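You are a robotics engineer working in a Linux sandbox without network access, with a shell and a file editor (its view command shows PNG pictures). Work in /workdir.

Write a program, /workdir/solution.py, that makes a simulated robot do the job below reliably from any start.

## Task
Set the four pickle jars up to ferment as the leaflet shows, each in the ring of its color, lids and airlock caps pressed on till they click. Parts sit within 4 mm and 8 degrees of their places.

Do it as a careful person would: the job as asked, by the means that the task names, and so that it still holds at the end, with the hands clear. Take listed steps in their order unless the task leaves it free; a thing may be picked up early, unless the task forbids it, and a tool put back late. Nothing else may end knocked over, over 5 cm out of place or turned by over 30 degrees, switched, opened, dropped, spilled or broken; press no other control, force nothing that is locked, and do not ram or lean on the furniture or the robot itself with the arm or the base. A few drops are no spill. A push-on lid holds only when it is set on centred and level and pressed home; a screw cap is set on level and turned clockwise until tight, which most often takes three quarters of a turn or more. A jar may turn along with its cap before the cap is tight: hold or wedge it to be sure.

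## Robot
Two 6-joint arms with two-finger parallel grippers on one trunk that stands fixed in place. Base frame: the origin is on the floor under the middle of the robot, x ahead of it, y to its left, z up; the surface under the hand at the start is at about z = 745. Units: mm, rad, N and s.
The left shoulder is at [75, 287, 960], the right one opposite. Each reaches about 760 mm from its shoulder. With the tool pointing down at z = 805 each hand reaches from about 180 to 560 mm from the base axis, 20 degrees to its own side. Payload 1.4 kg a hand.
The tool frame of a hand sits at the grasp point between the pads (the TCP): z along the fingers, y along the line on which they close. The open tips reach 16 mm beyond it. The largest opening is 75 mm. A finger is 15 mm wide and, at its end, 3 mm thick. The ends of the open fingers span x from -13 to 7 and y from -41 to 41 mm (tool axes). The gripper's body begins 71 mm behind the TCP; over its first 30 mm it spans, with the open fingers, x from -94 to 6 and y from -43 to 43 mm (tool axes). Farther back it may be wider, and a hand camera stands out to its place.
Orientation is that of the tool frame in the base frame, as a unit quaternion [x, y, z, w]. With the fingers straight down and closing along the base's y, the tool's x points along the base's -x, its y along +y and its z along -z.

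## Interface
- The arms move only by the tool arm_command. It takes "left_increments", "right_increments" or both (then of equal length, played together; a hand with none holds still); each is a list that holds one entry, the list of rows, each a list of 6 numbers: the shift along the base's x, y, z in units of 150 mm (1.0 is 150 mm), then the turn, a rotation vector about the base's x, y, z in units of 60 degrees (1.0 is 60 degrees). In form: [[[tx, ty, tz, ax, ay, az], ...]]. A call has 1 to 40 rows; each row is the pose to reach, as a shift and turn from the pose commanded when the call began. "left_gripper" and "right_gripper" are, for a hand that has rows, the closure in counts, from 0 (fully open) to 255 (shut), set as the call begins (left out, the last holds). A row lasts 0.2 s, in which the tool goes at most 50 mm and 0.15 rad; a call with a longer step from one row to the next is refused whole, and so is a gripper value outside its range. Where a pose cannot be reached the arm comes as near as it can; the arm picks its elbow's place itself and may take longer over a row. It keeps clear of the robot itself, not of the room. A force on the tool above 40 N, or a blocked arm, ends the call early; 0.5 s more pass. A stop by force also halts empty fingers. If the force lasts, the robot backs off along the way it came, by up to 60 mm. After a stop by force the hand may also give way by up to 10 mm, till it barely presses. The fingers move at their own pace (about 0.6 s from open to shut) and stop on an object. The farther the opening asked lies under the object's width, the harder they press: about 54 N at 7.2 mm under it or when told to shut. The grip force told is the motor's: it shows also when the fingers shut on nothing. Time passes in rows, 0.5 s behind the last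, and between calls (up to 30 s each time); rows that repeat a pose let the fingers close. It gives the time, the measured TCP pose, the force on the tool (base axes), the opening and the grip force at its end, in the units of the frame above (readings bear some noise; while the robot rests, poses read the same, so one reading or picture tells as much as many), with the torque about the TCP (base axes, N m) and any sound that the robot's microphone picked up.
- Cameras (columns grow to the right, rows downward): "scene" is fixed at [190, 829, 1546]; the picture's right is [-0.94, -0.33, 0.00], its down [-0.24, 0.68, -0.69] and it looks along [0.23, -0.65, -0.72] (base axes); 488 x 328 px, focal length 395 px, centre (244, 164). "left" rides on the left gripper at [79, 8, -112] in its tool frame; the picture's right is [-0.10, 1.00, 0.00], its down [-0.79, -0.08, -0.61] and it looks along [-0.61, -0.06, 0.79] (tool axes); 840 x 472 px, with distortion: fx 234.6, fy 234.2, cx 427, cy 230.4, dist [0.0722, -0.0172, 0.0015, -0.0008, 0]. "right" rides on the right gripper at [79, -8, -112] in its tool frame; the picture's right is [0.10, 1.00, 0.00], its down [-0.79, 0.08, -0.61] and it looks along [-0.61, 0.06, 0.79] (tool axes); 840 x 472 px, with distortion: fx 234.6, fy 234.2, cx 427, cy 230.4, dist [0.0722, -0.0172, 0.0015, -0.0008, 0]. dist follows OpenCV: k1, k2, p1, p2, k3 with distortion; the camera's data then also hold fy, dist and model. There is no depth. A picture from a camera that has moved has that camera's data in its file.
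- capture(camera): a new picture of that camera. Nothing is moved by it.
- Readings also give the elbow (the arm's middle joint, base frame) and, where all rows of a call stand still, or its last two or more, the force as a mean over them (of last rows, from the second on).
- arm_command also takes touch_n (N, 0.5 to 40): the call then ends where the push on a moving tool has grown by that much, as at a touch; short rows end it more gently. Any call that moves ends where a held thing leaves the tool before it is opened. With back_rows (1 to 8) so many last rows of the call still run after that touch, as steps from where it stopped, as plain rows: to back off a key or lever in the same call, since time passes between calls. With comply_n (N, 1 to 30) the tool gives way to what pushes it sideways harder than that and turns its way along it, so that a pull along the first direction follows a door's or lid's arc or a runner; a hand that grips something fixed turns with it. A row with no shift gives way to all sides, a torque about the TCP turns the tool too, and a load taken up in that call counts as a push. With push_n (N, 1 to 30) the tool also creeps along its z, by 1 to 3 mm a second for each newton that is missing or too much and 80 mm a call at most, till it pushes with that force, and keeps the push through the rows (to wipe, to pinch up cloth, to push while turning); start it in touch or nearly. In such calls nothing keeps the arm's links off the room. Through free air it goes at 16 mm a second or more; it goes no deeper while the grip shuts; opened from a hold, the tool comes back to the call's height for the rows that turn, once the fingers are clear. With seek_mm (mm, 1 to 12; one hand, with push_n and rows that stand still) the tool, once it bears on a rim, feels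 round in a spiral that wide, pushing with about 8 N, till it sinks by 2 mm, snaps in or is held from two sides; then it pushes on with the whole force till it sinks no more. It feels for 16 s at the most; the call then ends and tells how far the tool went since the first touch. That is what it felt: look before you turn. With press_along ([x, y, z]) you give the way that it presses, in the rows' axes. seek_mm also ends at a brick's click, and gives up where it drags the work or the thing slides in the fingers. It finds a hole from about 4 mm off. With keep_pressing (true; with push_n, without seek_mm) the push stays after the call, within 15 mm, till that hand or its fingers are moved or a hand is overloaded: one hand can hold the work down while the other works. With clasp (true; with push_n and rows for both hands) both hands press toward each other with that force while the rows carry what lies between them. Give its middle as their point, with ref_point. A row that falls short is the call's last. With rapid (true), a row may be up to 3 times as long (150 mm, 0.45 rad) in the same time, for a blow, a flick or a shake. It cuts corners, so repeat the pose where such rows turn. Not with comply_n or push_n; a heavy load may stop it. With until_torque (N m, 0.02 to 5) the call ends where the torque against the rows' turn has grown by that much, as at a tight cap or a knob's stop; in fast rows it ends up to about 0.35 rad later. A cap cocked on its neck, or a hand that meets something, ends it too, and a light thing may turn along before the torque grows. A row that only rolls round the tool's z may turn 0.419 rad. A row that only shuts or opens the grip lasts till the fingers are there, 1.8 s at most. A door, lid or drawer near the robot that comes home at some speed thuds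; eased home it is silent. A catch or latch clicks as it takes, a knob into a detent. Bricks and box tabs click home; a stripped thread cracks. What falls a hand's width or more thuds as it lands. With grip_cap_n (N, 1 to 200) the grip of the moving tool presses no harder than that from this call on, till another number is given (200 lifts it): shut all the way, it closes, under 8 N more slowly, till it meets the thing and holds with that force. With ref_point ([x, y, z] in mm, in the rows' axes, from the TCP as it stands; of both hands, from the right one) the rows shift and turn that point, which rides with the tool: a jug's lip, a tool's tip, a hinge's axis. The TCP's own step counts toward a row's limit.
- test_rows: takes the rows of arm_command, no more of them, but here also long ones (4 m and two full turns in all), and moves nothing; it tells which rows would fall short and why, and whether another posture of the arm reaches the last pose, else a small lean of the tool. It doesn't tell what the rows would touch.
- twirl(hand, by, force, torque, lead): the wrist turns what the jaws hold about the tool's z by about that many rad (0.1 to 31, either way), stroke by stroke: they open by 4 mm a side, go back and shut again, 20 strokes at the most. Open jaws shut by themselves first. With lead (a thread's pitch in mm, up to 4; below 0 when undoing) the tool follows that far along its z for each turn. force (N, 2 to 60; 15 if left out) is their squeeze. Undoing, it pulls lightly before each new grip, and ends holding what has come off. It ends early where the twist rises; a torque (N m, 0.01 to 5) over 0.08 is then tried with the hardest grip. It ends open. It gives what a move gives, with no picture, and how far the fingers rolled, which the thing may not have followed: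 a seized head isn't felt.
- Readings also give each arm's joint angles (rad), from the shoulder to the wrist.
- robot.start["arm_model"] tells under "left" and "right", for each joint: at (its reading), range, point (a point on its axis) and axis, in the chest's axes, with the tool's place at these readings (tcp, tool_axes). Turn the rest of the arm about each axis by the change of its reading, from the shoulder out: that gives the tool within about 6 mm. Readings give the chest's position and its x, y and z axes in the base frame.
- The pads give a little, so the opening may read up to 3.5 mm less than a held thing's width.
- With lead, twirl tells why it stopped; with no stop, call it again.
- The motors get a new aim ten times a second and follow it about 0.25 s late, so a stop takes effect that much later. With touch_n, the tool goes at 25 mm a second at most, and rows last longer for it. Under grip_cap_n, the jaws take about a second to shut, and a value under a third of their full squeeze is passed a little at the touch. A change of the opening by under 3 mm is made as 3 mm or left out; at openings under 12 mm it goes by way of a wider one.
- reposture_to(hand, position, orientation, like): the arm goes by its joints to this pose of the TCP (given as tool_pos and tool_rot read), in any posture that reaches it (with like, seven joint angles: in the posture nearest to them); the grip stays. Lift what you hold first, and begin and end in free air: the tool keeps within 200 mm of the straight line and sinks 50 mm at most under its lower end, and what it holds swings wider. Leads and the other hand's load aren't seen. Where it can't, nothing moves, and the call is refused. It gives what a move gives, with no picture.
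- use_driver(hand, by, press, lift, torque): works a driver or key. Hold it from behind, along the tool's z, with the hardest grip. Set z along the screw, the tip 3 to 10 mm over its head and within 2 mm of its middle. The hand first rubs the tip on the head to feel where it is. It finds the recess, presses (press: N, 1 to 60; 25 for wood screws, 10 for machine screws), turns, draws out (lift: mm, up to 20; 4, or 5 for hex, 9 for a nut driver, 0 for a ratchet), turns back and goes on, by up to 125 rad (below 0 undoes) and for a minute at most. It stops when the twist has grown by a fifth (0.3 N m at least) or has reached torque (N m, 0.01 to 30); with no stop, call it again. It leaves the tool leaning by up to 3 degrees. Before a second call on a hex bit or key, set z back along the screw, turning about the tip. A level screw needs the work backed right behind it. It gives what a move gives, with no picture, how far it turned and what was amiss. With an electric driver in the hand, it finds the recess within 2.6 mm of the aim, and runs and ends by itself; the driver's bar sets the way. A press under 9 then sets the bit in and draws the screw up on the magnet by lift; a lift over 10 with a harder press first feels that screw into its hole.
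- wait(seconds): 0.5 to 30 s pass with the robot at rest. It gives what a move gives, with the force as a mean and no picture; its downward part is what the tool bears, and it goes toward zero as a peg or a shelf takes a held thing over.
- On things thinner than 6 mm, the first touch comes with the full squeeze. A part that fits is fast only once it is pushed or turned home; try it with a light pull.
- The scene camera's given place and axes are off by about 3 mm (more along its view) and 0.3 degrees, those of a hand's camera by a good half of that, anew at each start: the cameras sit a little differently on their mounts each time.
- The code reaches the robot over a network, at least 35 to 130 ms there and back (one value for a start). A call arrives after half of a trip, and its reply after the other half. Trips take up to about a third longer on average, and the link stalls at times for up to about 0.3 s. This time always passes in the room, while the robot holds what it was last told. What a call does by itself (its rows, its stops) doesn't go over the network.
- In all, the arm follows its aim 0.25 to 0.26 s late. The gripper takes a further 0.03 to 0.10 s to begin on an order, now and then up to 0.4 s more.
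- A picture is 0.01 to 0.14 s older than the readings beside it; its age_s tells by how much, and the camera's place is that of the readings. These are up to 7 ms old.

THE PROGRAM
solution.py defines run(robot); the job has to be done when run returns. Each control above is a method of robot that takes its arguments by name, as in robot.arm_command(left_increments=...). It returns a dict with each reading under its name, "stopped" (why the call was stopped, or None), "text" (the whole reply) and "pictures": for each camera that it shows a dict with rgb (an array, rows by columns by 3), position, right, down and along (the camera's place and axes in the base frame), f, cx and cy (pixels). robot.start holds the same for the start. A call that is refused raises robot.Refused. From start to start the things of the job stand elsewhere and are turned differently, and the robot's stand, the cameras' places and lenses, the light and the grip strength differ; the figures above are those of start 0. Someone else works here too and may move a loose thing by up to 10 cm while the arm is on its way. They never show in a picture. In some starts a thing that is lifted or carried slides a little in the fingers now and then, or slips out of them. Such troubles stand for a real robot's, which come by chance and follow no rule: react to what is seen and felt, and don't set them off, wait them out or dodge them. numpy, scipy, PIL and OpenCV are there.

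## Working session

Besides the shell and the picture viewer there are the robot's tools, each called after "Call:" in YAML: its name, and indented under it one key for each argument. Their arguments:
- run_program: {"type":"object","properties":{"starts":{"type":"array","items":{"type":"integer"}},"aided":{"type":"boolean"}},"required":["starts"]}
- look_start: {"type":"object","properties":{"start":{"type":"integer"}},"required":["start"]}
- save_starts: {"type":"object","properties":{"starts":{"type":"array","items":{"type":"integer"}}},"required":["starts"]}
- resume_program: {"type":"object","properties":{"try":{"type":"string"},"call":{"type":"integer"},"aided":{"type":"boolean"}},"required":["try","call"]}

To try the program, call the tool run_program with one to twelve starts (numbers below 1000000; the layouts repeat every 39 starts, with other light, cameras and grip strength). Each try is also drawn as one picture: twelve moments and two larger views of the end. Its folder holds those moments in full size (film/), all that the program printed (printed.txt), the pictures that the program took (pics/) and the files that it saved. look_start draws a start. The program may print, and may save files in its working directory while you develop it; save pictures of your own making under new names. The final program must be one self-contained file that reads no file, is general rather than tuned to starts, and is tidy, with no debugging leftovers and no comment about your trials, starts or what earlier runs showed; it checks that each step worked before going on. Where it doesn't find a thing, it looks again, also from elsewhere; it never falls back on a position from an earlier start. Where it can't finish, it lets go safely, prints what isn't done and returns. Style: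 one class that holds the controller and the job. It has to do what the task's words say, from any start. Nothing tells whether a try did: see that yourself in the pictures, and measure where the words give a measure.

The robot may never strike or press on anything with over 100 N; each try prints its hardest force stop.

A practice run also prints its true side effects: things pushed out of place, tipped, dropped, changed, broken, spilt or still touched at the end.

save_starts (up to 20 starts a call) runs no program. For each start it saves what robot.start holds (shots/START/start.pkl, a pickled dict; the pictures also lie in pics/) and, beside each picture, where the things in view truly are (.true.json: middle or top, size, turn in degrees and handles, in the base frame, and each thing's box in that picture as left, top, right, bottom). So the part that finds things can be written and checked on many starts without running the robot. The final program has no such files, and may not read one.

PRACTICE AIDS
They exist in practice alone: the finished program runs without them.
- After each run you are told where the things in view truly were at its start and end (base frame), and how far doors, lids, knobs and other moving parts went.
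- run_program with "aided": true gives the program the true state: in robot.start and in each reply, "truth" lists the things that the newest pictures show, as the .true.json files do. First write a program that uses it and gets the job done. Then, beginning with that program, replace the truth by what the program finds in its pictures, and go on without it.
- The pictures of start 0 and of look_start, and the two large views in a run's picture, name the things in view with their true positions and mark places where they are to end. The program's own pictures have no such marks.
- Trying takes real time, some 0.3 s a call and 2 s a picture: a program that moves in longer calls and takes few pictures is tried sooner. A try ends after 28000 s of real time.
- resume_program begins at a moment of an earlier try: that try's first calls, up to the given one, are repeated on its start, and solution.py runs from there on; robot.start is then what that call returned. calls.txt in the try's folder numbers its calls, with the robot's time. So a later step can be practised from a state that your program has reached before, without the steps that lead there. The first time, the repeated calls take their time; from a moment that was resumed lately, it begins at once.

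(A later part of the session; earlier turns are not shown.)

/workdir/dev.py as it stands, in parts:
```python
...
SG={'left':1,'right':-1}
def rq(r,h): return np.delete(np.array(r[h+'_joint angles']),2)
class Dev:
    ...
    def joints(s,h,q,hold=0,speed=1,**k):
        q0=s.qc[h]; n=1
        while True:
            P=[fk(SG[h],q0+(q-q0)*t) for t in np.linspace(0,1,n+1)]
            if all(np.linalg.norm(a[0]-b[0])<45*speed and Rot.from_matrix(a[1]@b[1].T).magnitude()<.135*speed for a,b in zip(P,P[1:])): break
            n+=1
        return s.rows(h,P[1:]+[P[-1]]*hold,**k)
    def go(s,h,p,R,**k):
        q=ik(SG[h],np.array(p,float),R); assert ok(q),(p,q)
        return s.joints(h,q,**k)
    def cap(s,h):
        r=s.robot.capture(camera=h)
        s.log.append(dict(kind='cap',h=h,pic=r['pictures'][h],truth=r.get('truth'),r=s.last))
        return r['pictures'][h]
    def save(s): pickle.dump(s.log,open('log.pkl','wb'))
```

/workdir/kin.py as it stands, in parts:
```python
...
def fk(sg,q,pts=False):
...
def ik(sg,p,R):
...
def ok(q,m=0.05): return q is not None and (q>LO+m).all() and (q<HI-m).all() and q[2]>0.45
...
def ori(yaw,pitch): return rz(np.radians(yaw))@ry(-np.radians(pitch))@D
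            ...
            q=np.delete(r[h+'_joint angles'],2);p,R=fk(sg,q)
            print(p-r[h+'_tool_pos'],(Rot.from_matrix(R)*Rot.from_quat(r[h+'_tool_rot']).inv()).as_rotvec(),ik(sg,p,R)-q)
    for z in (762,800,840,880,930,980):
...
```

Call:
run_program:
  starts: [18,25]
  aided: true

```text
start 18: the program ran to its end; ended at 196 s after 147 calls; force stops 0; side effects: none; picture: runs/005_start18/film.png
truly, at the start (base frame, mm): fermenting caddy middle [463.0, 120.0, 762.0], turned -83.0 degrees; cucumber pickle jar middle [582.0, 387.0, 804.0], turned -134.0 degrees; pickling weight middle [453.0, 412.0, 768.0], turned 117.0 degrees; airlock middle [627.0, -348.0, 775.0], turned 171.0 degrees; carrot pickle jar middle [479.0, 495.0, 804.0], turned -102.0 degrees; pickling weight middle [531.0, 289.0, 768.0], turned 179.0 degrees; airlock middle [516.0, -332.0, 775.0], turned 25.0 degrees; cabbage pickle jar middle [569.0, 500.0, 804.0], turned -82.0 degrees; pickling weight middle [353.0, 510.0, 768.0], turned 5.0 degrees; airlock middle [392.0, -237.0, 785.0], turned -63.0 degrees; lemon pickle jar middle [378.0, 328.0, 804.0], turned 14.0 degrees; pickling weight middle [348.0, 404.0, 768.0], turned 8.0 degrees; airlock middle [352.0, -354.0, 775.0], turned 24.0 degrees; fermenting lid middle [587.0, -98.0, 768.0], turned 25.0 degrees; airlock cap middle [331.0, -83.0, 761.0], turned -144.0 degrees; fermenting lid middle [560.0, -190.0, 768.0], turned -90.0 degrees
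truly, at the end (base frame, mm): fermenting caddy middle [463.0, 120.0, 762.0], turned -83.0 degrees; cucumber pickle jar middle [582.0, 387.0, 804.0], turned -134.0 degrees; pickling weight middle [453.0, 412.0, 768.0], turned 117.0 degrees; airlock middle [627.0, -348.0, 775.0], turned 171.0 degrees; carrot pickle jar middle [479.0, 495.0, 804.0], turned -102.0 degrees; pickling weight middle [531.0, 289.0, 768.0], turned 179.0 degrees; airlock middle [516.0, -332.0, 775.0], turned 25.0 degrees; cabbage pickle jar middle [569.0, 500.0, 804.0], turned -82.0 degrees; pickling weight middle [353.0, 510.0, 768.0], turned 5.0 degrees; airlock middle [392.0, -237.0, 785.0], turned -63.0 degrees; lemon pickle jar middle [378.0, 328.0, 804.0], turned 14.0 degrees; pickling weight middle [348.0, 404.0, 768.0], turned 8.0 degrees; airlock middle [352.0, -354.0, 775.0], turned 24.0 degrees; fermenting lid middle [587.0, -98.0, 768.0], turned 25.0 degrees; fermenting lid middle [560.0, -190.0, 768.0], turned -90.0 degrees; fermenting lid middle [475.0, -61.0, 768.0], turned -106.0 degrees

start 25: the program ran to its end; ended at 196 s after 147 calls; force stops 0; side effects: none; picture: runs/005_start25/film.png
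truly, at the start (base frame, mm): fermenting caddy middle [440.0, 50.0, 762.0], turned -90.0 degrees; cucumber pickle jar middle [530.0, 365.0, 804.0], turned -64.0 degrees; pickling weight middle [389.0, 318.0, 768.0], turned 66.0 degrees; airlock middle [274.0, -402.0, 775.0], turned -16.0 degrees; carrot pickle jar middle [388.0, 430.0, 804.0], turned -29.0 degrees; pickling weight middle [386.0, 229.0, 768.0], turned 5.0 degrees; airlock middle [528.0, -381.0, 775.0], turned -1.0 degrees; cabbage pickle jar middle [512.0, 483.0, 804.0], turned 18.0 degrees; pickling weight middle [297.0, 363.0, 768.0], turned 75.0 degrees; airlock middle [354.0, -329.0, 785.0], turned -163.0 degrees; lemon pickle jar middle [555.0, 279.0, 804.0], turned -99.0 degrees; pickling weight middle [321.0, 288.0, 768.0], turned 177.0 degrees; airlock middle [292.0, -281.0, 785.0], turned 9.0 degrees; fermenting lid middle [577.0, -143.0, 764.0], turned -153.0 degrees; airlock cap middle [306.0, -107.0, 761.0], turned 60.0 degrees; fermenting lid middle [510.0, -240.0, 768.0], turned -90.0 degrees
truly, at the end (base frame, mm): fermenting caddy middle [440.0, 50.0, 762.0], turned -90.0 degrees; cucumber pickle jar middle [530.0, 365.0, 804.0], turned -64.0 degrees; pickling weight middle [389.0, 318.0, 768.0], turned 66.0 degrees; airlock middle [274.0, -402.0, 775.0], turned -16.0 degrees; carrot pickle jar middle [388.0, 430.0, 804.0], turned -29.0 degrees; pickling weight middle [386.0, 229.0, 768.0], turned 5.0 degrees; airlock middle [528.0, -381.0, 775.0], turned -1.0 degrees; cabbage pickle jar middle [512.0, 483.0, 804.0], turned 18.0 degrees; pickling weight middle [297.0, 363.0, 768.0], turned 75.0 degrees; airlock middle [354.0, -329.0, 785.0], turned -163.0 degrees; lemon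 pickle jar middle [555.0, 279.0, 804.0], turned -99.0 degrees; pickling weight middle [321.0, 288.0, 768.0], turned 177.0 degrees; airlock middle [292.0, -281.0, 785.0], turned 9.0 degrees; fermenting lid middle [577.0, -143.0, 764.0], turned -153.0 degrees; airlock cap middle [306.0, -107.0, 761.0], turned 60.0 degrees; fermenting lid middle [510.0, -240.0, 768.0], turned -90.0 degrees
```

```bash
cd /workdir; cat > an1.py <<'E'
import sys
from dev import *
np.set_printoptions(precision=3,suppress=True,linewidth=200)
def jac(sg,q):
    p,R=fk(sg,q);J=np.zeros((6,6))
    for i in range(6):
        d=np.zeros(6);d[i]=1e-5;p2,R2=fk(sg,q+d)
        J[:3,i]=(p2-p)/1e-5/1000;J[3:,i]=Rot.from_matrix(R2@R.T).as_rotvec()/1e-5
    return J
if __name__=='__main__':
  for run in sys.argv[1:]:
    log=pickle.load(open(f'runs/{run}/log.pkl','rb'))
    for h in SG:
        M=[l for l in log if l['kind']=='move' and l['h']==h]
        E=[];T=[];DQ=[]
        for a,l in zip(M,M[1:]):
            q=rq(l['r'],h);E.append(l['qc']-q);DQ.append(l['qc']-rq(a['r'],h))
            T.append(jac(SG[h],q).T@np.r_[l['r'][h+'_ft_force'],l['r'][h+'_wrist_torque']])
        E=np.array(E);T=np.array(T);DQ=np.array(DQ)
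        print(run,h)
        for j in range(6):
            A=np.c_[E[:,j],np.ones(len(E))];c=np.linalg.lstsq(A,T[:,j],rcond=None)[0]
            pos=DQ[:,j]>.08;neg=DQ[:,j]<-.08
            print(j,'kp',c,'res',np.std(A@c-T[:,j]).round(3),'lag+ %.4f %.4f lag- %.4f %.4f'%(E[pos,j].mean(),E[pos,j].std(),E[neg,j].mean(),E[neg,j].std()))
    if run==sys.argv[1]: print(np.c_[DQ,E*1000][:16])
E
python3 an1.py 005_start18 005_start25
```

```text
005_start18 left
0 kp [-41.795   0.036] res 0.337 lag+ 0.0019 0.0059 lag- -0.0034 0.0037
1 kp [48.294  0.398] res 0.368 lag+ 0.0178 0.0050 lag- -0.0201 0.0079
2 kp [-132.49     0.112] res 1.027 lag+ 0.0160 0.0037 lag- -0.0201 0.0097
3 kp [23.742  0.245] res 1.905 lag+ 0.0222 0.0087 lag- -0.0200 0.0053
4 kp [-7.868 -0.042] res 0.155 lag+ 0.0179 0.0048 lag- -0.0172 0.0058
5 kp [-2.699  0.026] res 0.136 lag+ 0.0176 0.0039 lag- -0.0181 0.0078
005_start18 right
0 kp [-29.446   0.074] res 0.218 lag+ 0.0027 0.0046 lag- -0.0058 0.0028
1 kp [38.028  0.356] res 0.678 lag+ 0.0204 0.0050 lag- -0.0203 0.0077
2 kp [-132.826    0.217] res 1.307 lag+ 0.0138 0.0067 lag- -0.0169 0.0071
3 kp [19.809  0.568] res 1.917 lag+ 0.0136 0.0056 lag- -0.0172 0.0053
4 kp [-0.528 -0.057] res 0.139 lag+ 0.0154 0.0034 lag- -0.0164 0.0042
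5 kp [-6.558  0.008] res 0.145 lag+ 0.0181 0.0039 lag- -0.0182 0.0050
[[  1.78    0.899  -0.764  -0.389  -0.114  -0.17   -1.983  11.536   3.581 -23.519  -7.608 -15.654]
 [ -1.293  -0.782   1.188  -0.114   0.094   0.207  -9.108 -23.664  14.972 -11.267   9.422  13.031]
 [  1.018   0.829  -1.276   0.427   0.084   0.629  -4.211  23.986 -19.314  12.474  15.777  13.259]
 [ -0.322  -1.29    1.598  -0.689  -0.566  -1.314  -6.021  -6.579  10.306 -17.481 -24.543 -21.85 ]
 [  0.564   0.522  -0.362   0.141   0.459   0.571   5.413  17.191 -22.377  14.583  20.521  22.779]
 [ -0.053   0.026   0.008  -0.284  -0.123  -0.183  -6.006  13.875   6.247 -26.722 -15.212 -11.518]
 [  0.204   0.658  -0.998   0.501   0.271   0.711   2.619  22.877 -24.198  20.9    16.205  22.507]
 [ -1.059  -0.761   1.039  -0.429   0.317   0.333  -7.679 -23.317  14.847 -21.169  14.527  11.765]
 [  1.202   0.376  -0.889   0.702  -0.488  -1.026   6.814  25.441 -21.97   13.096 -12.85  -12.21 ]
 [ -0.361  -0.405   0.836  -0.448  -0.084  -0.187  -9.137 -25.655  21.417 -22.964 -15.61  -19.979]
 [ -1.283  -0.108  -0.052   0.324   0.178   0.97   -7.006 -20.532 -14.626  11.91   11.649  18.863]
 [  0.462   0.404  -0.606  -0.241  -0.153  -0.685   5.925  22.479 -21.686 -16.364 -14.981 -18.05 ]
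 [  1.099   0.219   0.12   -0.234  -0.187  -0.432  -9.045  28.619  -1.813  -5.16  -17.794 -24.695]
 [ -0.646  -0.581   0.475   0.19    0.281   0.621  -8.599 -17.301  16.092  11.653   9.244  15.392]
 [ -0.675   0.626  -0.742   0.401  -0.008  -0.416   0.844  17.944 -11.387   9.816 -15.3   -20.399]
 [  0.617  -0.488   0.573  -0.307   0.102   0.752   3.873 -17.207  17.096 -20.619  13.418  22.641]]
005_start25 left
0 kp [-33.529   0.038] res 0.397 lag+ 0.0031 0.0055 lag- -0.0085 0.0064
1 kp [50.781  0.362] res 0.415 lag+ 0.0183 0.0053 lag- -0.0175 0.0071
2 kp [-135.109    0.108] res 1.084 lag+ 0.0144 0.0047 lag- -0.0198 0.0091
3 kp [25.283  0.274] res 1.845 lag+ 0.0210 0.0097 lag- -0.0174 0.0051
4 kp [-9.18  -0.082] res 0.193 lag+ 0.0161 0.0037 lag- -0.0159 0.0053
5 kp [-2.008  0.027] res 0.139 lag+ 0.0152 0.0054 lag- -0.0176 0.0067
005_start25 right
0 kp [-26.458   0.02 ] res 0.261 lag+ 0.0021 0.0059 lag- -0.0056 0.0050
1 kp [35.877  0.364] res 0.716 lag+ 0.0216 0.0086 lag- -0.0208 0.0064
2 kp [-111.233   -0.103] res 1.223 lag+ 0.0138 0.0047 lag- -0.0247 0.0122
3 kp [26.285  0.441] res 1.854 lag+ 0.0198 0.0055 lag- -0.0160 0.0067
4 kp [ 2.472 -0.03 ] res 0.14 lag+ 0.0157 0.0036 lag- -0.0137 0.0036
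5 kp [-6.344 -0.005] res 0.147 lag+ 0.0143 0.0059 lag- -0.0162 0.0046
```

```bash
cd /workdir; python3 -c "
import cv2,numpy as np,pickle
log=pickle.load(open('runs/005_start25/log.pkl','rb'))
C=[l['pic']['rgb'][::-1,::-1,::-1] for l in log if l['kind']=='cap']
C=[cv2.resize(c,None,fx=.4,fy=.4,interpolation=cv2.INTER_AREA) for c in C]
for i,c in enumerate(C): cv2.putText(c,str(i),(5,20),0,.7,(0,255,255),2)
C=C[:18]+C[36:54]
cv2.imwrite('v/a.png',np.vstack([np.hstack(C[r*6:r*6+6]) for r in range(6)]))
"
```

```text
(no output)
```

View /workdir/v/a.png

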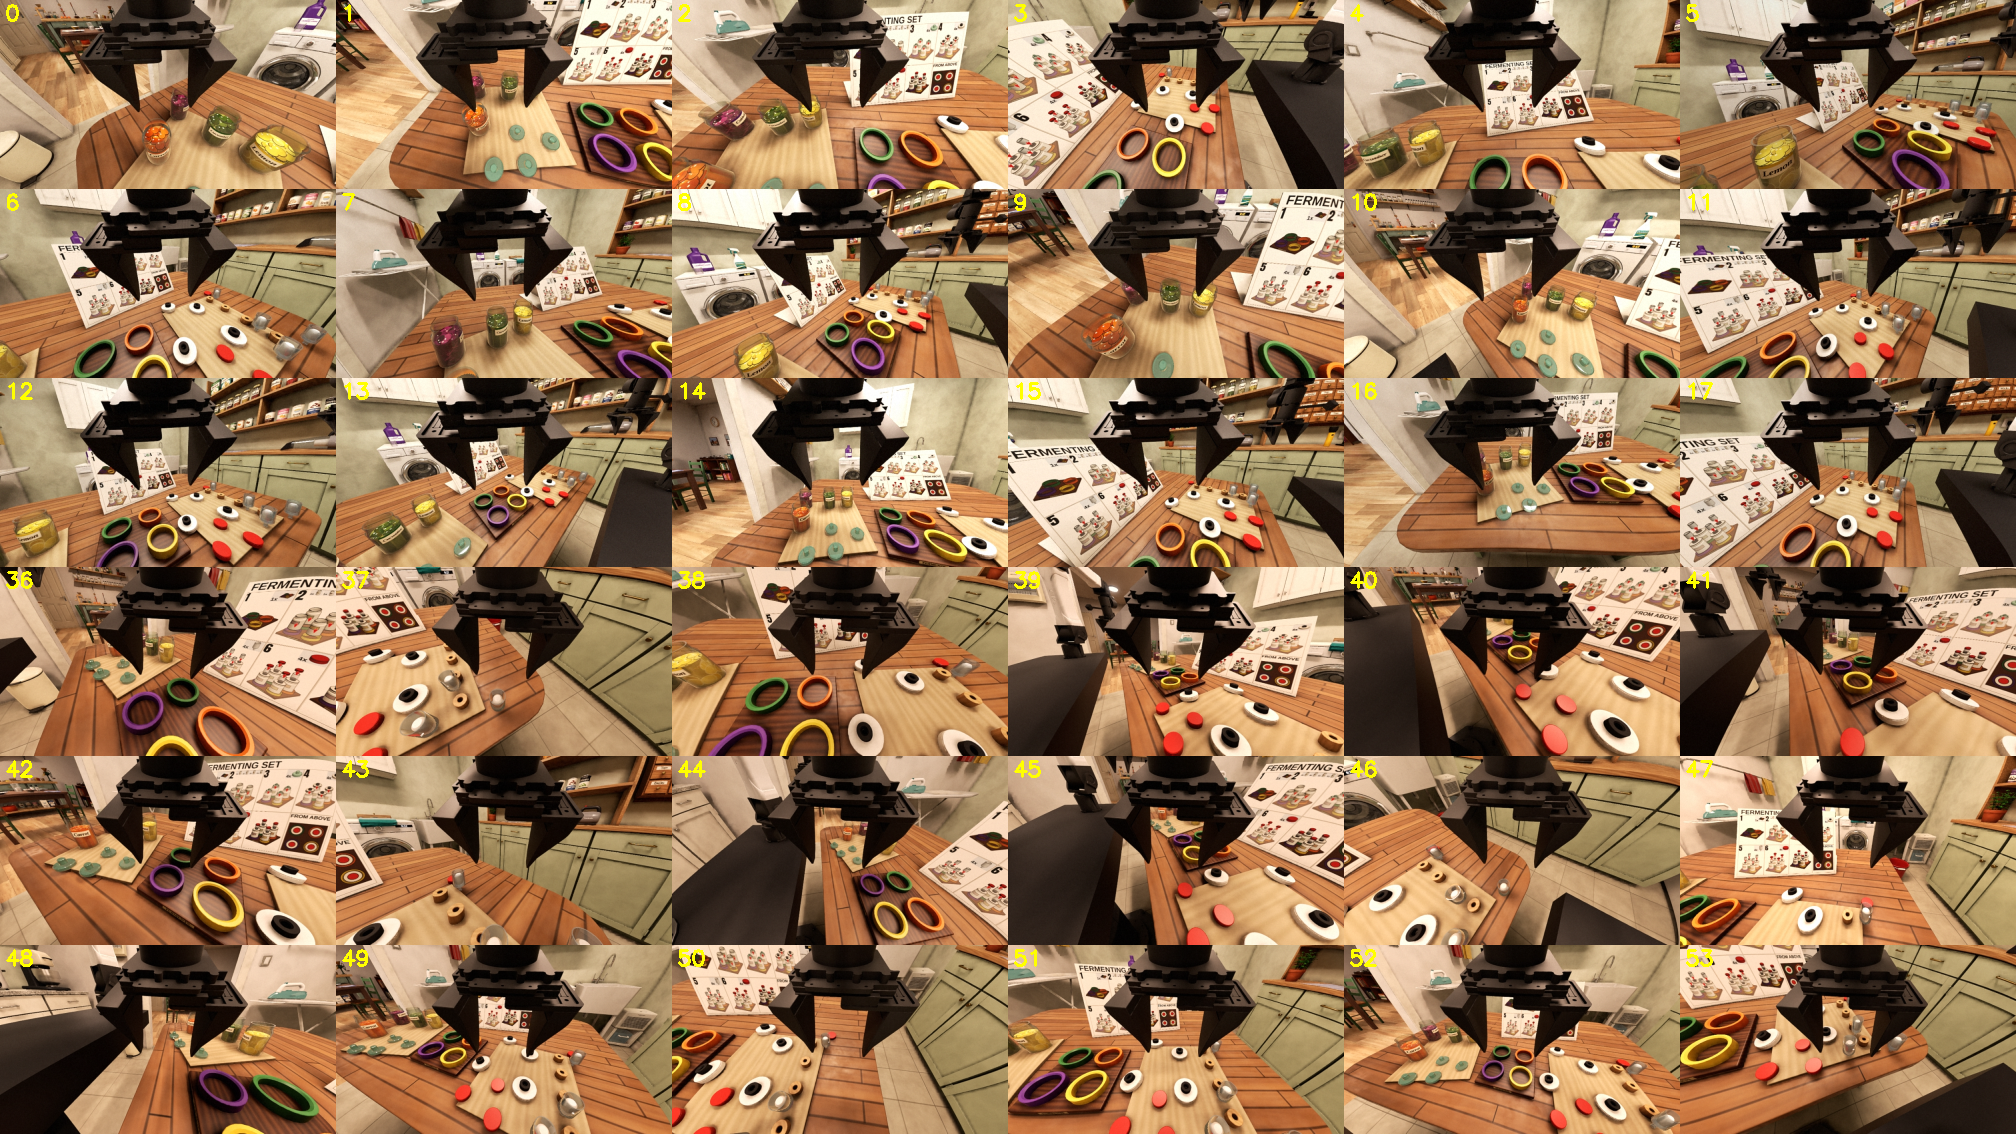

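```bash
cd /workdir; cat > sfm.py <<'E'
import sys,cv2,itertools
from dev import *
import scipy.sparse as sp, scipy.sparse.linalg as spl
np.set_printoptions(precision=2,suppress=True,linewidth=200)
def K(p): return np.array([[p['f'],0,p['cx']],[0,p.get('fy',p['f']),p['cy']],[0,0,1]])
def camR(p):
    R=np.array([p['right'],p['down'],p['along']]).T; u,_,v=np.linalg.svd(R); return u@v
GM={}
for h in SG:
    m=cv2.imread(f'/workdir/v/mean_{h}.png',0); g=(m<55).astype(np.uint8); g[:170]=0; g[330:,300:580]=1
    g=cv2.morphologyEx(g,cv2.MORPH_CLOSE,np.ones((15,15)))
    cv2.fillConvexPoly(g,np.array([[258,318],[620,318],[560,400],[310,400]]) if h=='left' else np.array([[232,318],[600,318],[550,400],[280,400]]),1)
    GM[h]=cv2.dilate(g,np.ones((17,17)))==0
def feats(l):
    p=l['pic'];g=cv2.cvtColor(p['rgb'],cv2.COLOR_RGB2GRAY)
    k,d=cv2.SIFT_create(2500,contrastThreshold=.015,enable_precise_upscale=True).detectAndCompute(g,GM[l['h']].astype(np.uint8))
    d=np.sqrt(d/d.sum(1,keepdims=True)).astype(np.float32)
    uv=np.array([a.pt for a in k])+OFF
    n=cv2.undistortPointsIter(uv[:,None],K(p),p['dist'],None,None,(3,30,1e-8))[:,0]
    return n,d
OFF=0.0
def skew(v): 
    o=np.zeros(v.shape[:-1]+(3,3));o[...,0,1]=-v[...,2];o[...,0,2]=v[...,1];o[...,1,0]=v[...,2];o[...,1,2]=-v[...,0];o[...,2,0]=-v[...,1];o[...,2,1]=v[...,0];return o
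def match(F,C,R):
    par={}
    def find(a):
        while par.setdefault(a,a)!=a: a=par[a]
        return a
    for i,j in itertools.combinations(range(len(F)),2):
        if R[i][:,2]@R[j][:,2]<.5: continue
        S=F[i][1]@F[j][1].T; b=S.argmax(1); mut=S.argmax(0)[b]==np.arange(len(b))
        s1=S[np.arange(len(b)),b]; S[np.arange(len(b)),b]=0; s2=S.max(1)
        a=np.where(mut&(np.sqrt(2-2*s1+1e-6)<.8*np.sqrt(2-2*s2)))[0]; b=b[a]
        if len(a)<25: continue
        E,m=cv2.findEssentialMat(F[i][0][a],F[j][0][b],np.eye(3),cv2.USAC_MAGSAC,.999,1/234)
        if E is None or m.sum()<25: continue
        for x,y in zip(a[m[:,0]>0],b[m[:,0]>0]): par[find((i,x))]=find((j,y))
    T={}
    for a in list(par): T.setdefault(find(a),[]).append(a)
    return [t for t in T.values() if len(t)>=3 and len({a[0] for a in t})==len(t)]
def tri(C,R,ci,pi,n,NP,w=None):
    d=np.einsum('nij,nj->ni',R[ci],np.c_[n,np.ones(len(n))]);d/=np.linalg.norm(d,axis=1)[:,None]
    M=np.eye(3)-d[:,:,None]*d[:,None,:];A=np.zeros((NP,3,3));b=np.zeros((NP,3))
    np.add.at(A,pi,M);np.add.at(b,pi,np.einsum('nij,nj->ni',M,C[ci]))
    return np.linalg.solve(A+1e-9*np.eye(3),b[...,None])[...,0]
def ba(C0,R0,C,R,X,ci,pi,n,scales,sp_=20,sr=.1):
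    NC,NP=len(C),len(X)
    for sc in scales:
        Y=np.einsum('nji,nj->ni',R[ci],X[pi]-C[ci]); z=np.maximum(Y[:,2],20)
        f=234/np.sqrt(1+(n**2).sum(1))**.5
        r=(Y[:,:2]/z[:,None]-n)*f[:,None]; e=np.linalg.norm(r,axis=1); w=1/(1+(e/sc)**2)**(2 if sc<3 else 1)*(Y[:,2]>20)
        P=np.zeros((len(n),2,3));P[:,0,0]=P[:,1,1]=f/z;P[:,:,2]=-Y[:,:2]/z[:,None]**2*f[:,None]
        Jx=P@R[ci].transpose(0,2,1); Jc=np.concatenate([-Jx,Jx@skew(X[pi]-C[ci])],2)
        sw=np.sqrt(w)[:,None,None]/.4;Jx=Jx*sw;Jc=Jc*sw;rw=r*sw[:,0]
        U=np.zeros((NC,6,6));np.add.at(U,ci,Jc.transpose(0,2,1)@Jc);gc=np.zeros((NC,6));np.add.at(gc,ci,np.einsum('nij,ni->nj',Jc,rw))
        pw=np.r_[[1/sp_**2]*3,[1/sr**2]*3];U+=np.diag(pw);gc+=pw*np.c_[C-C0,Rot.from_matrix(R@R0.transpose(0,2,1)).as_rotvec()]
        V=np.zeros((NP,3,3));np.add.at(V,pi,Jx.transpose(0,2,1)@Jx);gx=np.zeros((NP,3));np.add.at(gx,pi,np.einsum('nij,ni->nj',Jx,rw))
        Vi=np.linalg.inv(V+np.eye(3)*(1/(0.3*np.linalg.norm(X-[400,0,900],axis=1)+30)**2)[:,None,None])
        W=Jc.transpose(0,2,1)@Jx
        Ws=sp.coo_matrix((W.ravel(),(np.broadcast_to(ci[:,None,None]*6+np.arange(6)[:,None],W.shape).ravel(),np.broadcast_to(pi[:,None,None]*3+np.arange(3),W.shape).ravel())),(NC*6,NP*3)).tocsr()
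        Vs=sp.bsr_matrix((Vi,np.arange(NP),np.arange(NP+1))).tocsr();WV=Ws@Vs
        S=sp.block_diag(list(U)).toarray()-(WV@Ws.T).toarray()
        dc=-np.linalg.solve(S,gc.ravel()-WV@gx.ravel());dx=-Vs@(gx.ravel()+Ws.T@dc)
        dc=dc.reshape(-1,6);C=C+dc[:,:3];R=Rot.from_rotvec(dc[:,3:]).as_matrix()@R;X=X+dx.reshape(-1,3)
    return C,R,X,e,S
if __name__=='__main__':
  for run in sys.argv[1:]:
    log=pickle.load(open(f'runs/{run}/log.pkl','rb'));L=[l for l in log if l['kind']=='cap']
    F=[feats(l) for l in L];C0=np.array([l['pic']['position'] for l in L]);R0=np.array([camR(l['pic']) for l in L])
    T=match(F,C0,R0);ci=np.array([a[0] for t in T for a in t]);pi=np.array([k for k,t in enumerate(T) for a in t]);n=np.array([F[a[0]][0][a[1]] for t in T for a in t])
    C,R=C0,R0
    for rep in range(3):
        X=tri(C,R,ci,pi,n,len(T)); C,R,X,e,S=ba(C0,R0,C,R,X,ci,pi,n,[[20,20,10,10,5,5,3],[5,3,3,2,2],[3,2,2,1.5,1.5,1.5,1.5,1.5]][rep])
    print(run,len(T),len(n),np.median(e),(e<1).mean());print(np.bincount(ci[e<1]))
    pickle.dump(dict(C=C,R=R,X=X,C0=C0,R0=R0,ci=ci,pi=pi,n=n,e=e,S=S),open(f'runs/{run}/sfm.pkl','wb'))
    D=np.c_[C-C0,np.degrees(Rot.from_matrix(R@R0.transpose(0,2,1)).as_rotvec())]
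    print(D[:36].mean(0),D[:36].std(0));print(D[36:].mean(0),D[36:].std(0))
E
time python3 sfm.py 005_start25 005_start18
```

```text
005_start25 5084 24317 0.3189037801671336 0.8058559855245302
[287 306 366 217 232 285 314 277 347 327 323 340 323 402 237 369 228 326 353 405 365 263 324 221 292 306 186 337 343 299 259 290 219 370 489 317 302 138 135 179 259 250 472  84 121 242  48 262  33
 380 265 352 297 133 341 108 279 292 130 297 162 349 327 293 234 258 200 223  98 389 264 256]
[-2.95 -5.27  1.17  0.08 -0.03  2.45] [2.33 1.57 1.4  0.67 0.39 0.28]
[-0.66  5.34  1.54 -0.04  0.34 -4.4 ] [8.66 4.99 1.59 1.11 0.98 0.25]
005_start18 5211 25699 0.3143144711834697 0.8238841978287093
[351 322 344 169 339 386 527 355 458 402 543 388 448 463 275 432 198 351 398 277 462 364 346 188 404 443 208 354 572 405 362 354 270 426 394 425 210 124 178 133 177 221 388  76 134 178  48 213   0
 399 251 339 255 124 378  72 260 254 115 279 122 284 326 271 249 283 192 232  69 363 305 268]
[-1.18 -2.18 -0.5  -0.66 -0.2   0.58] [1.23 1.65 1.05 0.5  0.22 0.27]
[-0.67  2.1   1.89  1.78  0.27 -0.88] [2.36 3.01 2.38 0.88 1.35 0.57]
real	3m27.803s
user	6m36.613s
sys	0m4.598s
```

```bash
cd /workdir; cat > an2.py <<'E'
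import sys
from sfm import *
from an1 import jac
from scipy.optimize import least_squares
def grav(sg,q):
    # torque of gravity about each joint from rough point masses
    def U(q):
        p,R,S,E,P,W=fk(sg,q,True)
        return 9.81e-3*(1.0*((S+E)/2)[2]+.4*E[2]+.6*((E+P)/2)[2]+.4*P[2]+.45*W[2]+.9*(W+R@[0,0,70])[2])
    return np.array([-(U(q+np.eye(6)[i]*1e-4)-U(q))/1e-4 for i in range(6)])
for run in sys.argv[1:]:
    log=pickle.load(open(f'runs/{run}/log.pkl','rb'));s=pickle.load(open(f'runs/{run}/sfm.pkl','rb'))
    D=[];cnt=np.bincount(s['ci'][s['e']<1],minlength=72);k=0
    for i,l in enumerate(log):
        if l['kind']=='cap':
            h=l['h'];q=rq(l['r'],h);p=np.array(l['r'][h+'_tool_pos']);Rt=fk(SG[h],q)[1]
            if cnt[k]>110: D.append(dict(h=h,q=q,C=s['C'][k],R=s['R'][k],c=Rt.T@(s['C0'][k]-p),Rc=Rt.T@s['R0'][k],g=grav(SG[h],q),lag=log[i-1]['qc']-q))
            k+=1
    M={h:(np.mean([d['c'] for d in D if d['h']==h],0),Rot.from_matrix([d['Rc'] for d in D if d['h']==h]).mean().as_matrix()) for h in SG}
    def res(x,use,raw=False):
        o=[];G=Rot.from_rotvec(x[:3]*.01).as_matrix()
        for d in D:
            a=x[7:].reshape(2,-1)[int(d['h']=='right')].reshape(-1,6)*np.array(use)[:,None]
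            q=d['q']+.01*(a[0]+a[1]*d['g']+a[2]*np.tanh(d['lag']/.005)+a[3]*np.tanh(d['g']/.1)+a[6]*np.sin(d['q'])+a[7]*np.cos(d['q']))
            p,R=fk(SG[d['h']],q);c,Rc=M[d['h']]
            C=p+R@(c+a[4,:3]);Rm=R@Rot.from_rotvec(a[4,3:]*.003).as_matrix()@Rc
            B=Rot.from_rotvec(a[5,3:]*.003).as_matrix();o0=np.array([60,300*SG[d['h']],900]);C=B@(C-o0)+o0+a[5,:3];Rm=B@Rm
            Ct=G@(d['C']-[400,0,900])*(1+x[6]*.01)+[400,0,900]+x[3:6]
            o.append(np.r_[C-Ct,Rot.from_matrix(Rm@(G@d['R']).T).as_rotvec()*300])
        return np.array(o) if raw else np.r_[np.ravel(o),x*.05,x[7:].reshape(2,-1,6)[:,4].ravel()*.5]
    for use in ([1,0,0,0,1,0,0,0],[1,1,0,0,1,0,0,0],[1,1,1,0,1,0,0,0],[1,1,1,1,1,0,0,0],[1,1,1,1,1,1,0,0],[1,1,1,1,1,1,1,1]):
        act=np.r_[np.ones(7),np.tile(np.repeat(use,6),2)]>0
        def full(y): x=np.zeros(len(act));x[act]=y;return x
        y=np.zeros(act.sum())
        for it in range(3):
            r0=res(full(y),use);J=np.array([(res(full(y+e*1e-3),use)-r0)/1e-3 for e in np.eye(len(y))]).T;y=y-np.linalg.lstsq(J,r0,rcond=None)[0]
        x=full(y);r=res(x,use,True)
        print(run,use,'rms mm',r[:,:3].std(0),'deg',np.degrees(r[:,3:].std(0)/300))
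        if sum(use) in(5,6): print(x[:7]);print(np.hstack(x[7:].reshape(2,-1,6))[:6])
E
time OMP_NUM_THREADS=1 python3 an2.py 005_start25 005_start18
```

```text
005_start25 [1, 0, 0, 0, 1, 0, 0, 0] rms mm [0.632 0.763 0.649] deg [0.117 0.146 0.188]
005_start25 [1, 1, 0, 0, 1, 0, 0, 0] rms mm [0.63  0.677 0.564] deg [0.092 0.098 0.16 ]
005_start25 [1, 1, 1, 0, 1, 0, 0, 0] rms mm [0.568 0.512 0.481] deg [0.069 0.087 0.113]
005_start25 [1, 1, 1, 1, 1, 0, 0, 0] rms mm [0.568 0.509 0.459] deg [0.067 0.083 0.112]
[ 0.012  2.793 -1.703 -4.69   0.68  -5.486  0.17 ]
[[ 0.059 -1.478  0.036  1.527  0.022  2.89   0.143 -0.069  0.164  1.922  1.649  9.845]
 [-0.     0.079  0.076  0.317  0.236 -0.    -0.     0.089  0.012  0.706 -1.116  0.   ]
 [-0.245 -0.2   -0.139 -0.007 -0.168 -0.057 -0.246 -0.227 -0.17  -0.013 -0.155  0.008]
 [ 0.     1.487  0.036  0.155  0.224 -0.     0.    -0.069  0.164  0.468  0.397 -0.   ]
 [-3.75  -0.008  0.95  -0.887 -0.144 -0.089 -1.023  0.959  0.573 -0.45  -0.747 -0.298]
 [ 0.     0.     0.     0.     0.     0.     0.     0.     0.     0.     0.     0.   ]]
005_start25 [1, 1, 1, 1, 1, 1, 0, 0] rms mm [0.387 0.421 0.445] deg [0.054 0.072 0.111]
[-0.113  2.24  -1.73  -2.631  0.401 -3.487  0.512]
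[[ 0.195 -1.007 -0.66   1.197  0.155  2.983  0.249  0.112  0.202  1.729  1.7    9.996]
 [-0.     0.097  0.331  0.186  0.229 -0.    -0.     0.09  -0.017  0.696 -0.601 -0.   ]
 [-0.287 -0.144 -0.024  0.018 -0.164 -0.051 -0.242 -0.171 -0.096  0.005 -0.151  0.003]
 [-0.     1.061 -0.66   0.084  0.121  0.     0.     0.112  0.202  0.385  0.181 -0.   ]
 [-3.294 -0.117  1.892 -1.025  0.553 -0.039 -0.867  1.048  0.619 -0.199  0.091 -0.334]
 [ 1.138  1.22   2.223 -0.82  -1.509 -0.059  1.492 -1.62   1.264  0.12  -2.683  0.071]]
005_start25 [1, 1, 1, 1, 1, 1, 1, 1] rms mm [0.37  0.45  0.441] deg [0.051 0.067 0.091]
005_start18 [1, 0, 0, 0, 1, 0, 0, 0] rms mm [0.647 0.719 0.624] deg [0.119 0.152 0.179]
005_start18 [1, 1, 0, 0, 1, 0, 0, 0] rms mm [0.65  0.612 0.446] deg [0.096 0.083 0.147]
005_start18 [1, 1, 1, 0, 1, 0, 0, 0] rms mm [0.495 0.456 0.382] deg [0.065 0.073 0.093]
005_start18 [1, 1, 1, 1, 1, 0, 0, 0] rms mm [0.487 0.448 0.378] deg [0.063 0.067 0.093]
[ 1.213  2.337 -0.643 -2.493  1.596 -6.774  0.691]
[[-0.377  1.105 -0.268  0.471 -0.607  0.374 -1.565  0.086  1.058 -0.343 -4.997  2.419]
 [-0.     0.063  0.13   0.306  2.75  -0.    -0.     0.107 -0.306  0.913 -0.415  0.   ]
 [-0.19  -0.188 -0.214 -0.036 -0.204 -0.07  -0.321 -0.136 -0.131  0.051 -0.154 -0.034]
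 [ 0.    -0.34  -0.268  0.544 -0.045 -0.     0.     0.086  1.058  0.477  0.253 -0.   ]
 [-1.519 -0.373 -0.75   0.077 -1.822  0.101  1.384  1.432  0.695 -1.084 -0.991 -0.55 ]
 [ 0.     0.     0.     0.     0.     0.     0.     0.     0.     0.     0.     0.   ]]
005_start18 [1, 1, 1, 1, 1, 1, 0, 0] rms mm [0.322 0.378 0.328] deg [0.04  0.063 0.093]
[ 1.225  1.698 -0.765 -1.166  0.804 -3.903  1.017]
[[-0.146  0.901 -0.635  0.612 -0.649  0.48  -1.438  0.305  1.085 -0.748 -5.098  2.595]
 [-0.     0.067  0.196  0.15   2.235  0.    -0.     0.097 -0.29   0.834  0.007 -0.   ]
 [-0.212 -0.117 -0.083 -0.03  -0.213 -0.07  -0.324 -0.111 -0.081  0.059 -0.153 -0.034]
 [ 0.    -0.148 -0.635  0.448 -0.08  -0.     0.     0.305  1.085  0.381  0.062 -0.   ]
 [-1.279 -0.467 -0.36  -0.076 -1.109  0.141  1.555  1.514  1.115 -0.904 -0.168 -0.584]
 [ 0.686  1.216  1.527  0.356 -1.57   0.043  0.48  -2.02   2.377 -0.016 -3.021 -0.432]]
005_start18 [1, 1, 1, 1, 1, 1, 1, 1] rms mm [0.295 0.366 0.321] deg [0.041 0.057 0.088]
real	0m19.189s
user	0m18.890s
sys	0m0.175s
```

```bash
cd /workdir
cat > solution.py <<'E'
import sys; sys.path.insert(0,'/workdir')
from dev import *
np.set_printoptions(precision=1,suppress=True,linewidth=200)
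def run(robot):
    d=Dev(robot); rng=np.random.default_rng(1)
    park=lambda h: d.go(h,[200,SG[h]*520,1000],ori(SG[h]*55,10))
    park('right')
    h='left'
    for P,R in (([480,50,900],ori(-30,35)),):
        d.go(h,P,R); q0=d.qc[h].copy()
        for off in [-60,-40,-30,-20,-10,0,5,10,15,20,23,26,29,32,35,38,41,44,47,50,45,40,35,30,25,20,15,10,5,2,-1,-4,-7,-10,-13,-16]:
            r=d.joints(h,q0+off*1e-3); print(off,(rq(r,h)-q0)*1e3,r[h+'_ft_force'],r[h+'_wrist_torque'])
        for k in range(3):
            r=robot.wait(seconds=2); print('w',(rq(r,h)-q0)*1e3)
        for tgt in (0,3,6,3,0,10):
          for amp in (1,):
            f=np.array([.007,.022,.02,.02,.018,.018])
            rows=[fk(1,q0+tgt*1e-3+f*a*(-1)**k) for k,a in enumerate(np.linspace(1.6,.6,8)) for _ in range(1)]+[fk(1,q0+tgt*1e-3)]
            r=d.rows(h,rows); print('dither',tgt,(rq(r,h)-q0)*1e3,r[h+'_ft_force'])
    # close-ups
    def look(h,T,yaw,pitch,dist,off=12):
        R=ori(yaw,pitch); c=np.array([79,8*SG[h],-113.]); a=np.radians(37.5-off); v=np.array([-np.sin(a),0,np.cos(a)])
        p=np.array(T)-R@(c+v*dist)
        if not ok(ik(SG[h],p,R)): print('no',T,p); return
        d.go(h,p+[0,0,0],R,hold=1); d.cap(h); print('look',T,p)
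    d.go(h,[300,330,960],ori(0,10))
    look(h,[388,430,804],20,30,200); look(h,[388,430,830],20,10,190); 
    d.go(h,[300,330,960],ori(0,10))
    look(h,[297,363,768],10,30,170); look(h,[297,363,768],10,0,160,25)
    d.go(h,[300,330,960],ori(0,10));look(h,[440,50,780],-35,0,190,30);
    d.go(h,[300,330,960],ori(0,10));park(h)
    h='right'
    d.go(h,[300,-250,960],ori(0,10))
    look(h,[274,-402,775],-25,30,185); d.go(h,[250,-380,900],ori(-25,10)); look(h,[274,-402,775],-25,0,160,30)
    d.go(h,[300,-250,900],ori(0,10))
    look(h,[306,-107,761],35,30,175);look(h,[306,-107,761],35,0,150,25)
    d.go(h,[400,-200,900],ori(10,10))
    look(h,[510,-240,768],15,35,175);look(h,[577,-143,764],15,35,175)
    d.go(h,[400,-200,900],ori(10,10))
    look(h,[440,50,770],40,35,230)
    d.save()
E
```

```text
(no output)
```

Call:
run_program:
  starts: [25]

```text
start 25: the program crashed; ended at 40 s after 42 calls; force stops 0; side effects: none; picture: runs/006_start25/film.png
truly, at the start (base frame, mm): fermenting caddy middle [440.0, 50.0, 762.0], turned -90.0 degrees; cucumber pickle jar middle [530.0, 365.0, 804.0], turned -64.0 degrees; pickling weight middle [389.0, 318.0, 768.0], turned 66.0 degrees; airlock middle [274.0, -402.0, 775.0], turned -16.0 degrees; carrot pickle jar middle [388.0, 430.0, 804.0], turned -29.0 degrees; pickling weight middle [386.0, 229.0, 768.0], turned 5.0 degrees; airlock middle [528.0, -381.0, 775.0], turned -1.0 degrees; cabbage pickle jar middle [512.0, 483.0, 804.0], turned 18.0 degrees; pickling weight middle [297.0, 363.0, 768.0], turned 75.0 degrees; airlock middle [354.0, -329.0, 785.0], turned -163.0 degrees; lemon pickle jar middle [555.0, 279.0, 804.0], turned -99.0 degrees; pickling weight middle [321.0,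 288.0, 768.0], turned 177.0 degrees; airlock middle [292.0, -281.0, 785.0], turned 9.0 degrees; fermenting lid middle [577.0, -143.0, 764.0], turned -153.0 degrees; airlock cap middle [306.0, -107.0, 761.0], turned 60.0 degrees; fermenting lid middle [510.0, -240.0, 768.0], turned -90.0 degrees
truly, at the end (base frame, mm): fermenting caddy middle [440.0, 50.0, 762.0], turned -90.0 degrees; cucumber pickle jar middle [530.0, 365.0, 804.0], turned -64.0 degrees; pickling weight middle [389.0, 318.0, 768.0], turned 66.0 degrees; airlock middle [274.0, -402.0, 775.0], turned -16.0 degrees; carrot pickle jar middle [388.0, 430.0, 804.0], turned -29.0 degrees; pickling weight middle [386.0, 229.0, 768.0], turned 5.0 degrees; airlock middle [528.0, -381.0, 775.0], turned -1.0 degrees; cabbage pickle jar middle [512.0, 483.0, 804.0], turned 18.0 degrees; pickling weight middle [297.0, 363.0, 768.0], turned 75.0 degrees; airlock middle [354.0, -329.0, 785.0], turned -163.0 degrees; lemon pickle jar middle [555.0, 279.0, 804.0], turned -99.0 degrees; pickling weight middle [321.0, 288.0, 768.0], turned 177.0 degrees; airlock middle [292.0, -281.0, 785.0], turned 9.0 degrees; fermenting lid middle [577.0, -143.0, 764.0], turned -153.0 degrees; airlock cap middle [306.0, -107.0, 761.0], turned 60.0 degrees; fermenting lid middle [510.0, -240.0, 768.0], turned -90.0 degrees
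6, -0.12]
32 [23.2 11.5 23.  15.6 19.5 18.6] [-2.2, 3.1, 1.8] [-0.06, -0.06, -0.07]
35 [25.2 11.5 23.  19.6 19.5 18.6] [-2.1, 2.5, 1.7] [-0.07, -0.09, -0.1]
38 [28.2 13.5 30.  19.6 22.5 22.6] [0.3, 1.3, 3.2] [-0.06, -0.01, -0.14]
41 [30.2 20.5 30.  22.6 24.5 24.6] [-1.2, 3.4, 2.4] [-0.07, -0.06, -0.1]
44 [35.2 22.5 30.  26.6 29.5 25.6] [0.7, 1.2, 3.2] [-0.08, -0.05, -0.11]
47 [37.2 24.5 33.  31.6 31.5 34.6] [0.2, 1.8, 3.0] [-0.06, -0.08, -0.11]
50 [40.2 31.5 33.  39.6 34.5 38.6] [-0.3, 1.7, 1.9] [-0.07, -0.05, -0.12]
45 [40.2 31.5 33.  39.6 36.5 38.6] [-1.2, 2.3, 1.4] [-0.07, -0.07, -0.09]
40 [37.2 29.5 33.  39.6 34.5 38.6] [-0.9, 0.3, 1.8] [-0.01, -0.05, 0.03]
35 [35.2 29.5 33.  38.6 33.5 36.6] [0.7, -0.2, 0.7] [0.0, 0.02, 0.0]
30 [33.2 29.5 33.  38.6 33.5 36.6] [-2.6, 1.2, -0.4] [-0.01, 0.0, 0.04]
25 [33.2 29.5 33.  38.6 33.5 36.6] [-2.0, -0.1, -1.0] [0.04, 0.07, 0.08]
20 [32.2 29.5 33.  32.6 33.5 32.6] [0.1, -1.7, -0.7] [0.08, 0.06, 0.11]
15 [25.2 29.5 32.  27.6 26.5 29.6] [-1.1, -1.3, -1.7] [0.06, 0.08, 0.12]
10 [20.2 27.5 30.  26.6 24.5 24.6] [-3.1, 0.4, -3.4] [0.07, 0.05, 0.05]
5 [13.2 27.5 26.  20.6 19.5 20.6] [0.5, -1.6, -3.5] [0.08, 0.1, 0.08]
2 [ 9.2 27.5 16.  15.6 10.5 11.6] [-2.0, -1.1, -4.3] [0.02, 0.03, 0.11]
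-1 [ 9.2 27.5 16.  15.6 10.5 10.6] [-1.4, -1.0, -3.6] [0.11, 0.05, 0.1]
-4 [ 7.2 27.5 14.  13.6 10.5  8.6] [-0.8, -2.1, -4.4] [0.1, 0.07, 0.12]
-7 [ 2.2 24.5 14.   8.6  7.5  6.6] [1.3, -1.9, -4.0] [0.06, 0.09, 0.11]
-10 [ 0.2 20.5 12.   3.6  5.5  4.6] [0.5, -0.6, -4.1] [0.07, 0.05, 0.12]
-13 [-2.8 18.5  4.  -0.4  3.5  1.6] [1.7, -1.4, -3.9] [0.06, 0.11, 0.12]
-16 [-6.8 18.5  4.  -0.4 -3.5 -5.4] [-0.1, -1.7, -3.2] [0.04, 0.08, 0.11]
w [-7.8 17.5  4.  -0.4 -5.5 -7.4]
w [-7.8 17.5  2.  -0.4 -5.5 -7.4]
w [-7.8 15.5  0.  -1.4 -5.5 -7.4]
Traceback (most recent call last):
  File "solution.py", line 19, in run
    r=d.rows(h,rows); print('dither',tgt,(rq(r,h)-q0)*1e3,r[h+'_ft_force'])
  File "/workdir/dev.py", line 13, in rows
    r=s.robot.arm_command(**{h+'_increments':[rows]},**k)
Refused: row 1 steps farther than a row can; nothing moved
```

```bash
cd /workdir; head -16 runs/006_start25/printed.txt | cut -c1-90; python3 - <<'E'
s=open('solution.py').read()
a=s.index("        for off in"); b=s.index("    # close-ups")
s=s[:a]+'''        for tgt in (0,3,6,3,0,10):
            f=np.array([.008,.022,.02,.02,.018,.018])
            rows=[fk(1,q0+tgt*1e-3+f*a*(-1)**k) for k,a in enumerate(np.linspace(1.6,.4,12)) for _ in range(1)]+[fk(1,q0+tgt*1e-3)]
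            r=d.rows(h,rows,rapid=True); print('dither',tgt,(rq(r,h)-q0)*1e3,r[h+'_ft_force'])
        for rep in range(2):
          d.go(h,[480,50,950],R)
          for z in (920,900,890,885,880,870,860):
            r=d.go(h,[480,50,z],R,speed=.3); print('down',z,(d.qc[h]-rq(r,h))*1e3,np.array(r[h+'_tool_pos'])-[480,50,z],r[h+'_ft_force'])
'''+s[b:]
open('solution.py','w').write(s)
E
```

```text
-60 [-56.8 -26.5 -29.  -43.4 -41.5 -40.4] [0.7, 0.1, -3.2] [0.03, 0.15, 0.13]
-40 [-51.8 -29.5 -33.  -50.4 -47.5 -47.4] [1.3, 0.3, -0.6] [0.01, 0.0, 0.0]
-30 [-41.8 -29.5 -33.  -50.4 -45.5 -47.4] [2.5, -0.6, 1.3] [0.0, -0.05, -0.11]
-20 [-27.8 -29.5 -31.  -40.4 -33.5 -35.4] [1.8, 0.9, 1.5] [-0.09, -0.1, -0.11]
-10 [-18.8 -28.5 -17.  -36.4 -24.5 -28.4] [0.7, 1.9, 1.6] [-0.06, -0.16, -0.09]
0 [ -7.8 -26.5  -9.  -24.4 -13.5 -15.4] [0.7, 1.8, 2.3] [-0.06, -0.09, -0.14]
5 [ -6.8 -16.5  -9.  -17.4 -12.5 -14.4] [0.9, 0.5, 2.0] [-0.07, -0.03, -0.1]
10 [ -0.8 -12.5  -2.  -12.4  -5.5  -5.4] [-0.6, 1.8, 3.0] [-0.1, -0.11, -0.13]
15 [ 4.2 -7.5  5.  -5.4 -1.5 -0.4] [-0.9, 1.6, 1.9] [-0.04, -0.07, -0.11]
20 [13.2 -2.5 11.  -1.4  5.5  3.6] [-0.9, 0.8, 2.8] [-0.07, -0.08, -0.13]
23 [13.2 -2.5 14.   5.6  8.5  4.6] [-0.4, 1.2, 2.9] [-0.11, -0.06, -0.11]
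26 [16.2 -2.5 23.   6.6  8.5  8.6] [0.5, 1.8, 2.7] [-0.06, -0.01, -0.1]
29 [21.2  4.5 23.   8.6 13.5 11.6] [-1.3, 1.7, 1.1] [-0.07, -0.06, -0.12]
32 [23.2 11.5 23.  15.6 19.5 18.6] [-2.2, 3.1, 1.8] [-0.06, -0.06, -0.07]
35 [25.2 11.5 23.  19.6 19.5 18.6] [-2.1, 2.5, 1.7] [-0.07, -0.09, -0.1]
38 [28.2 13.5 30.  19.6 22.5 22.6] [0.3, 1.3, 3.2] [-0.06, -0.01, -0.14]
```

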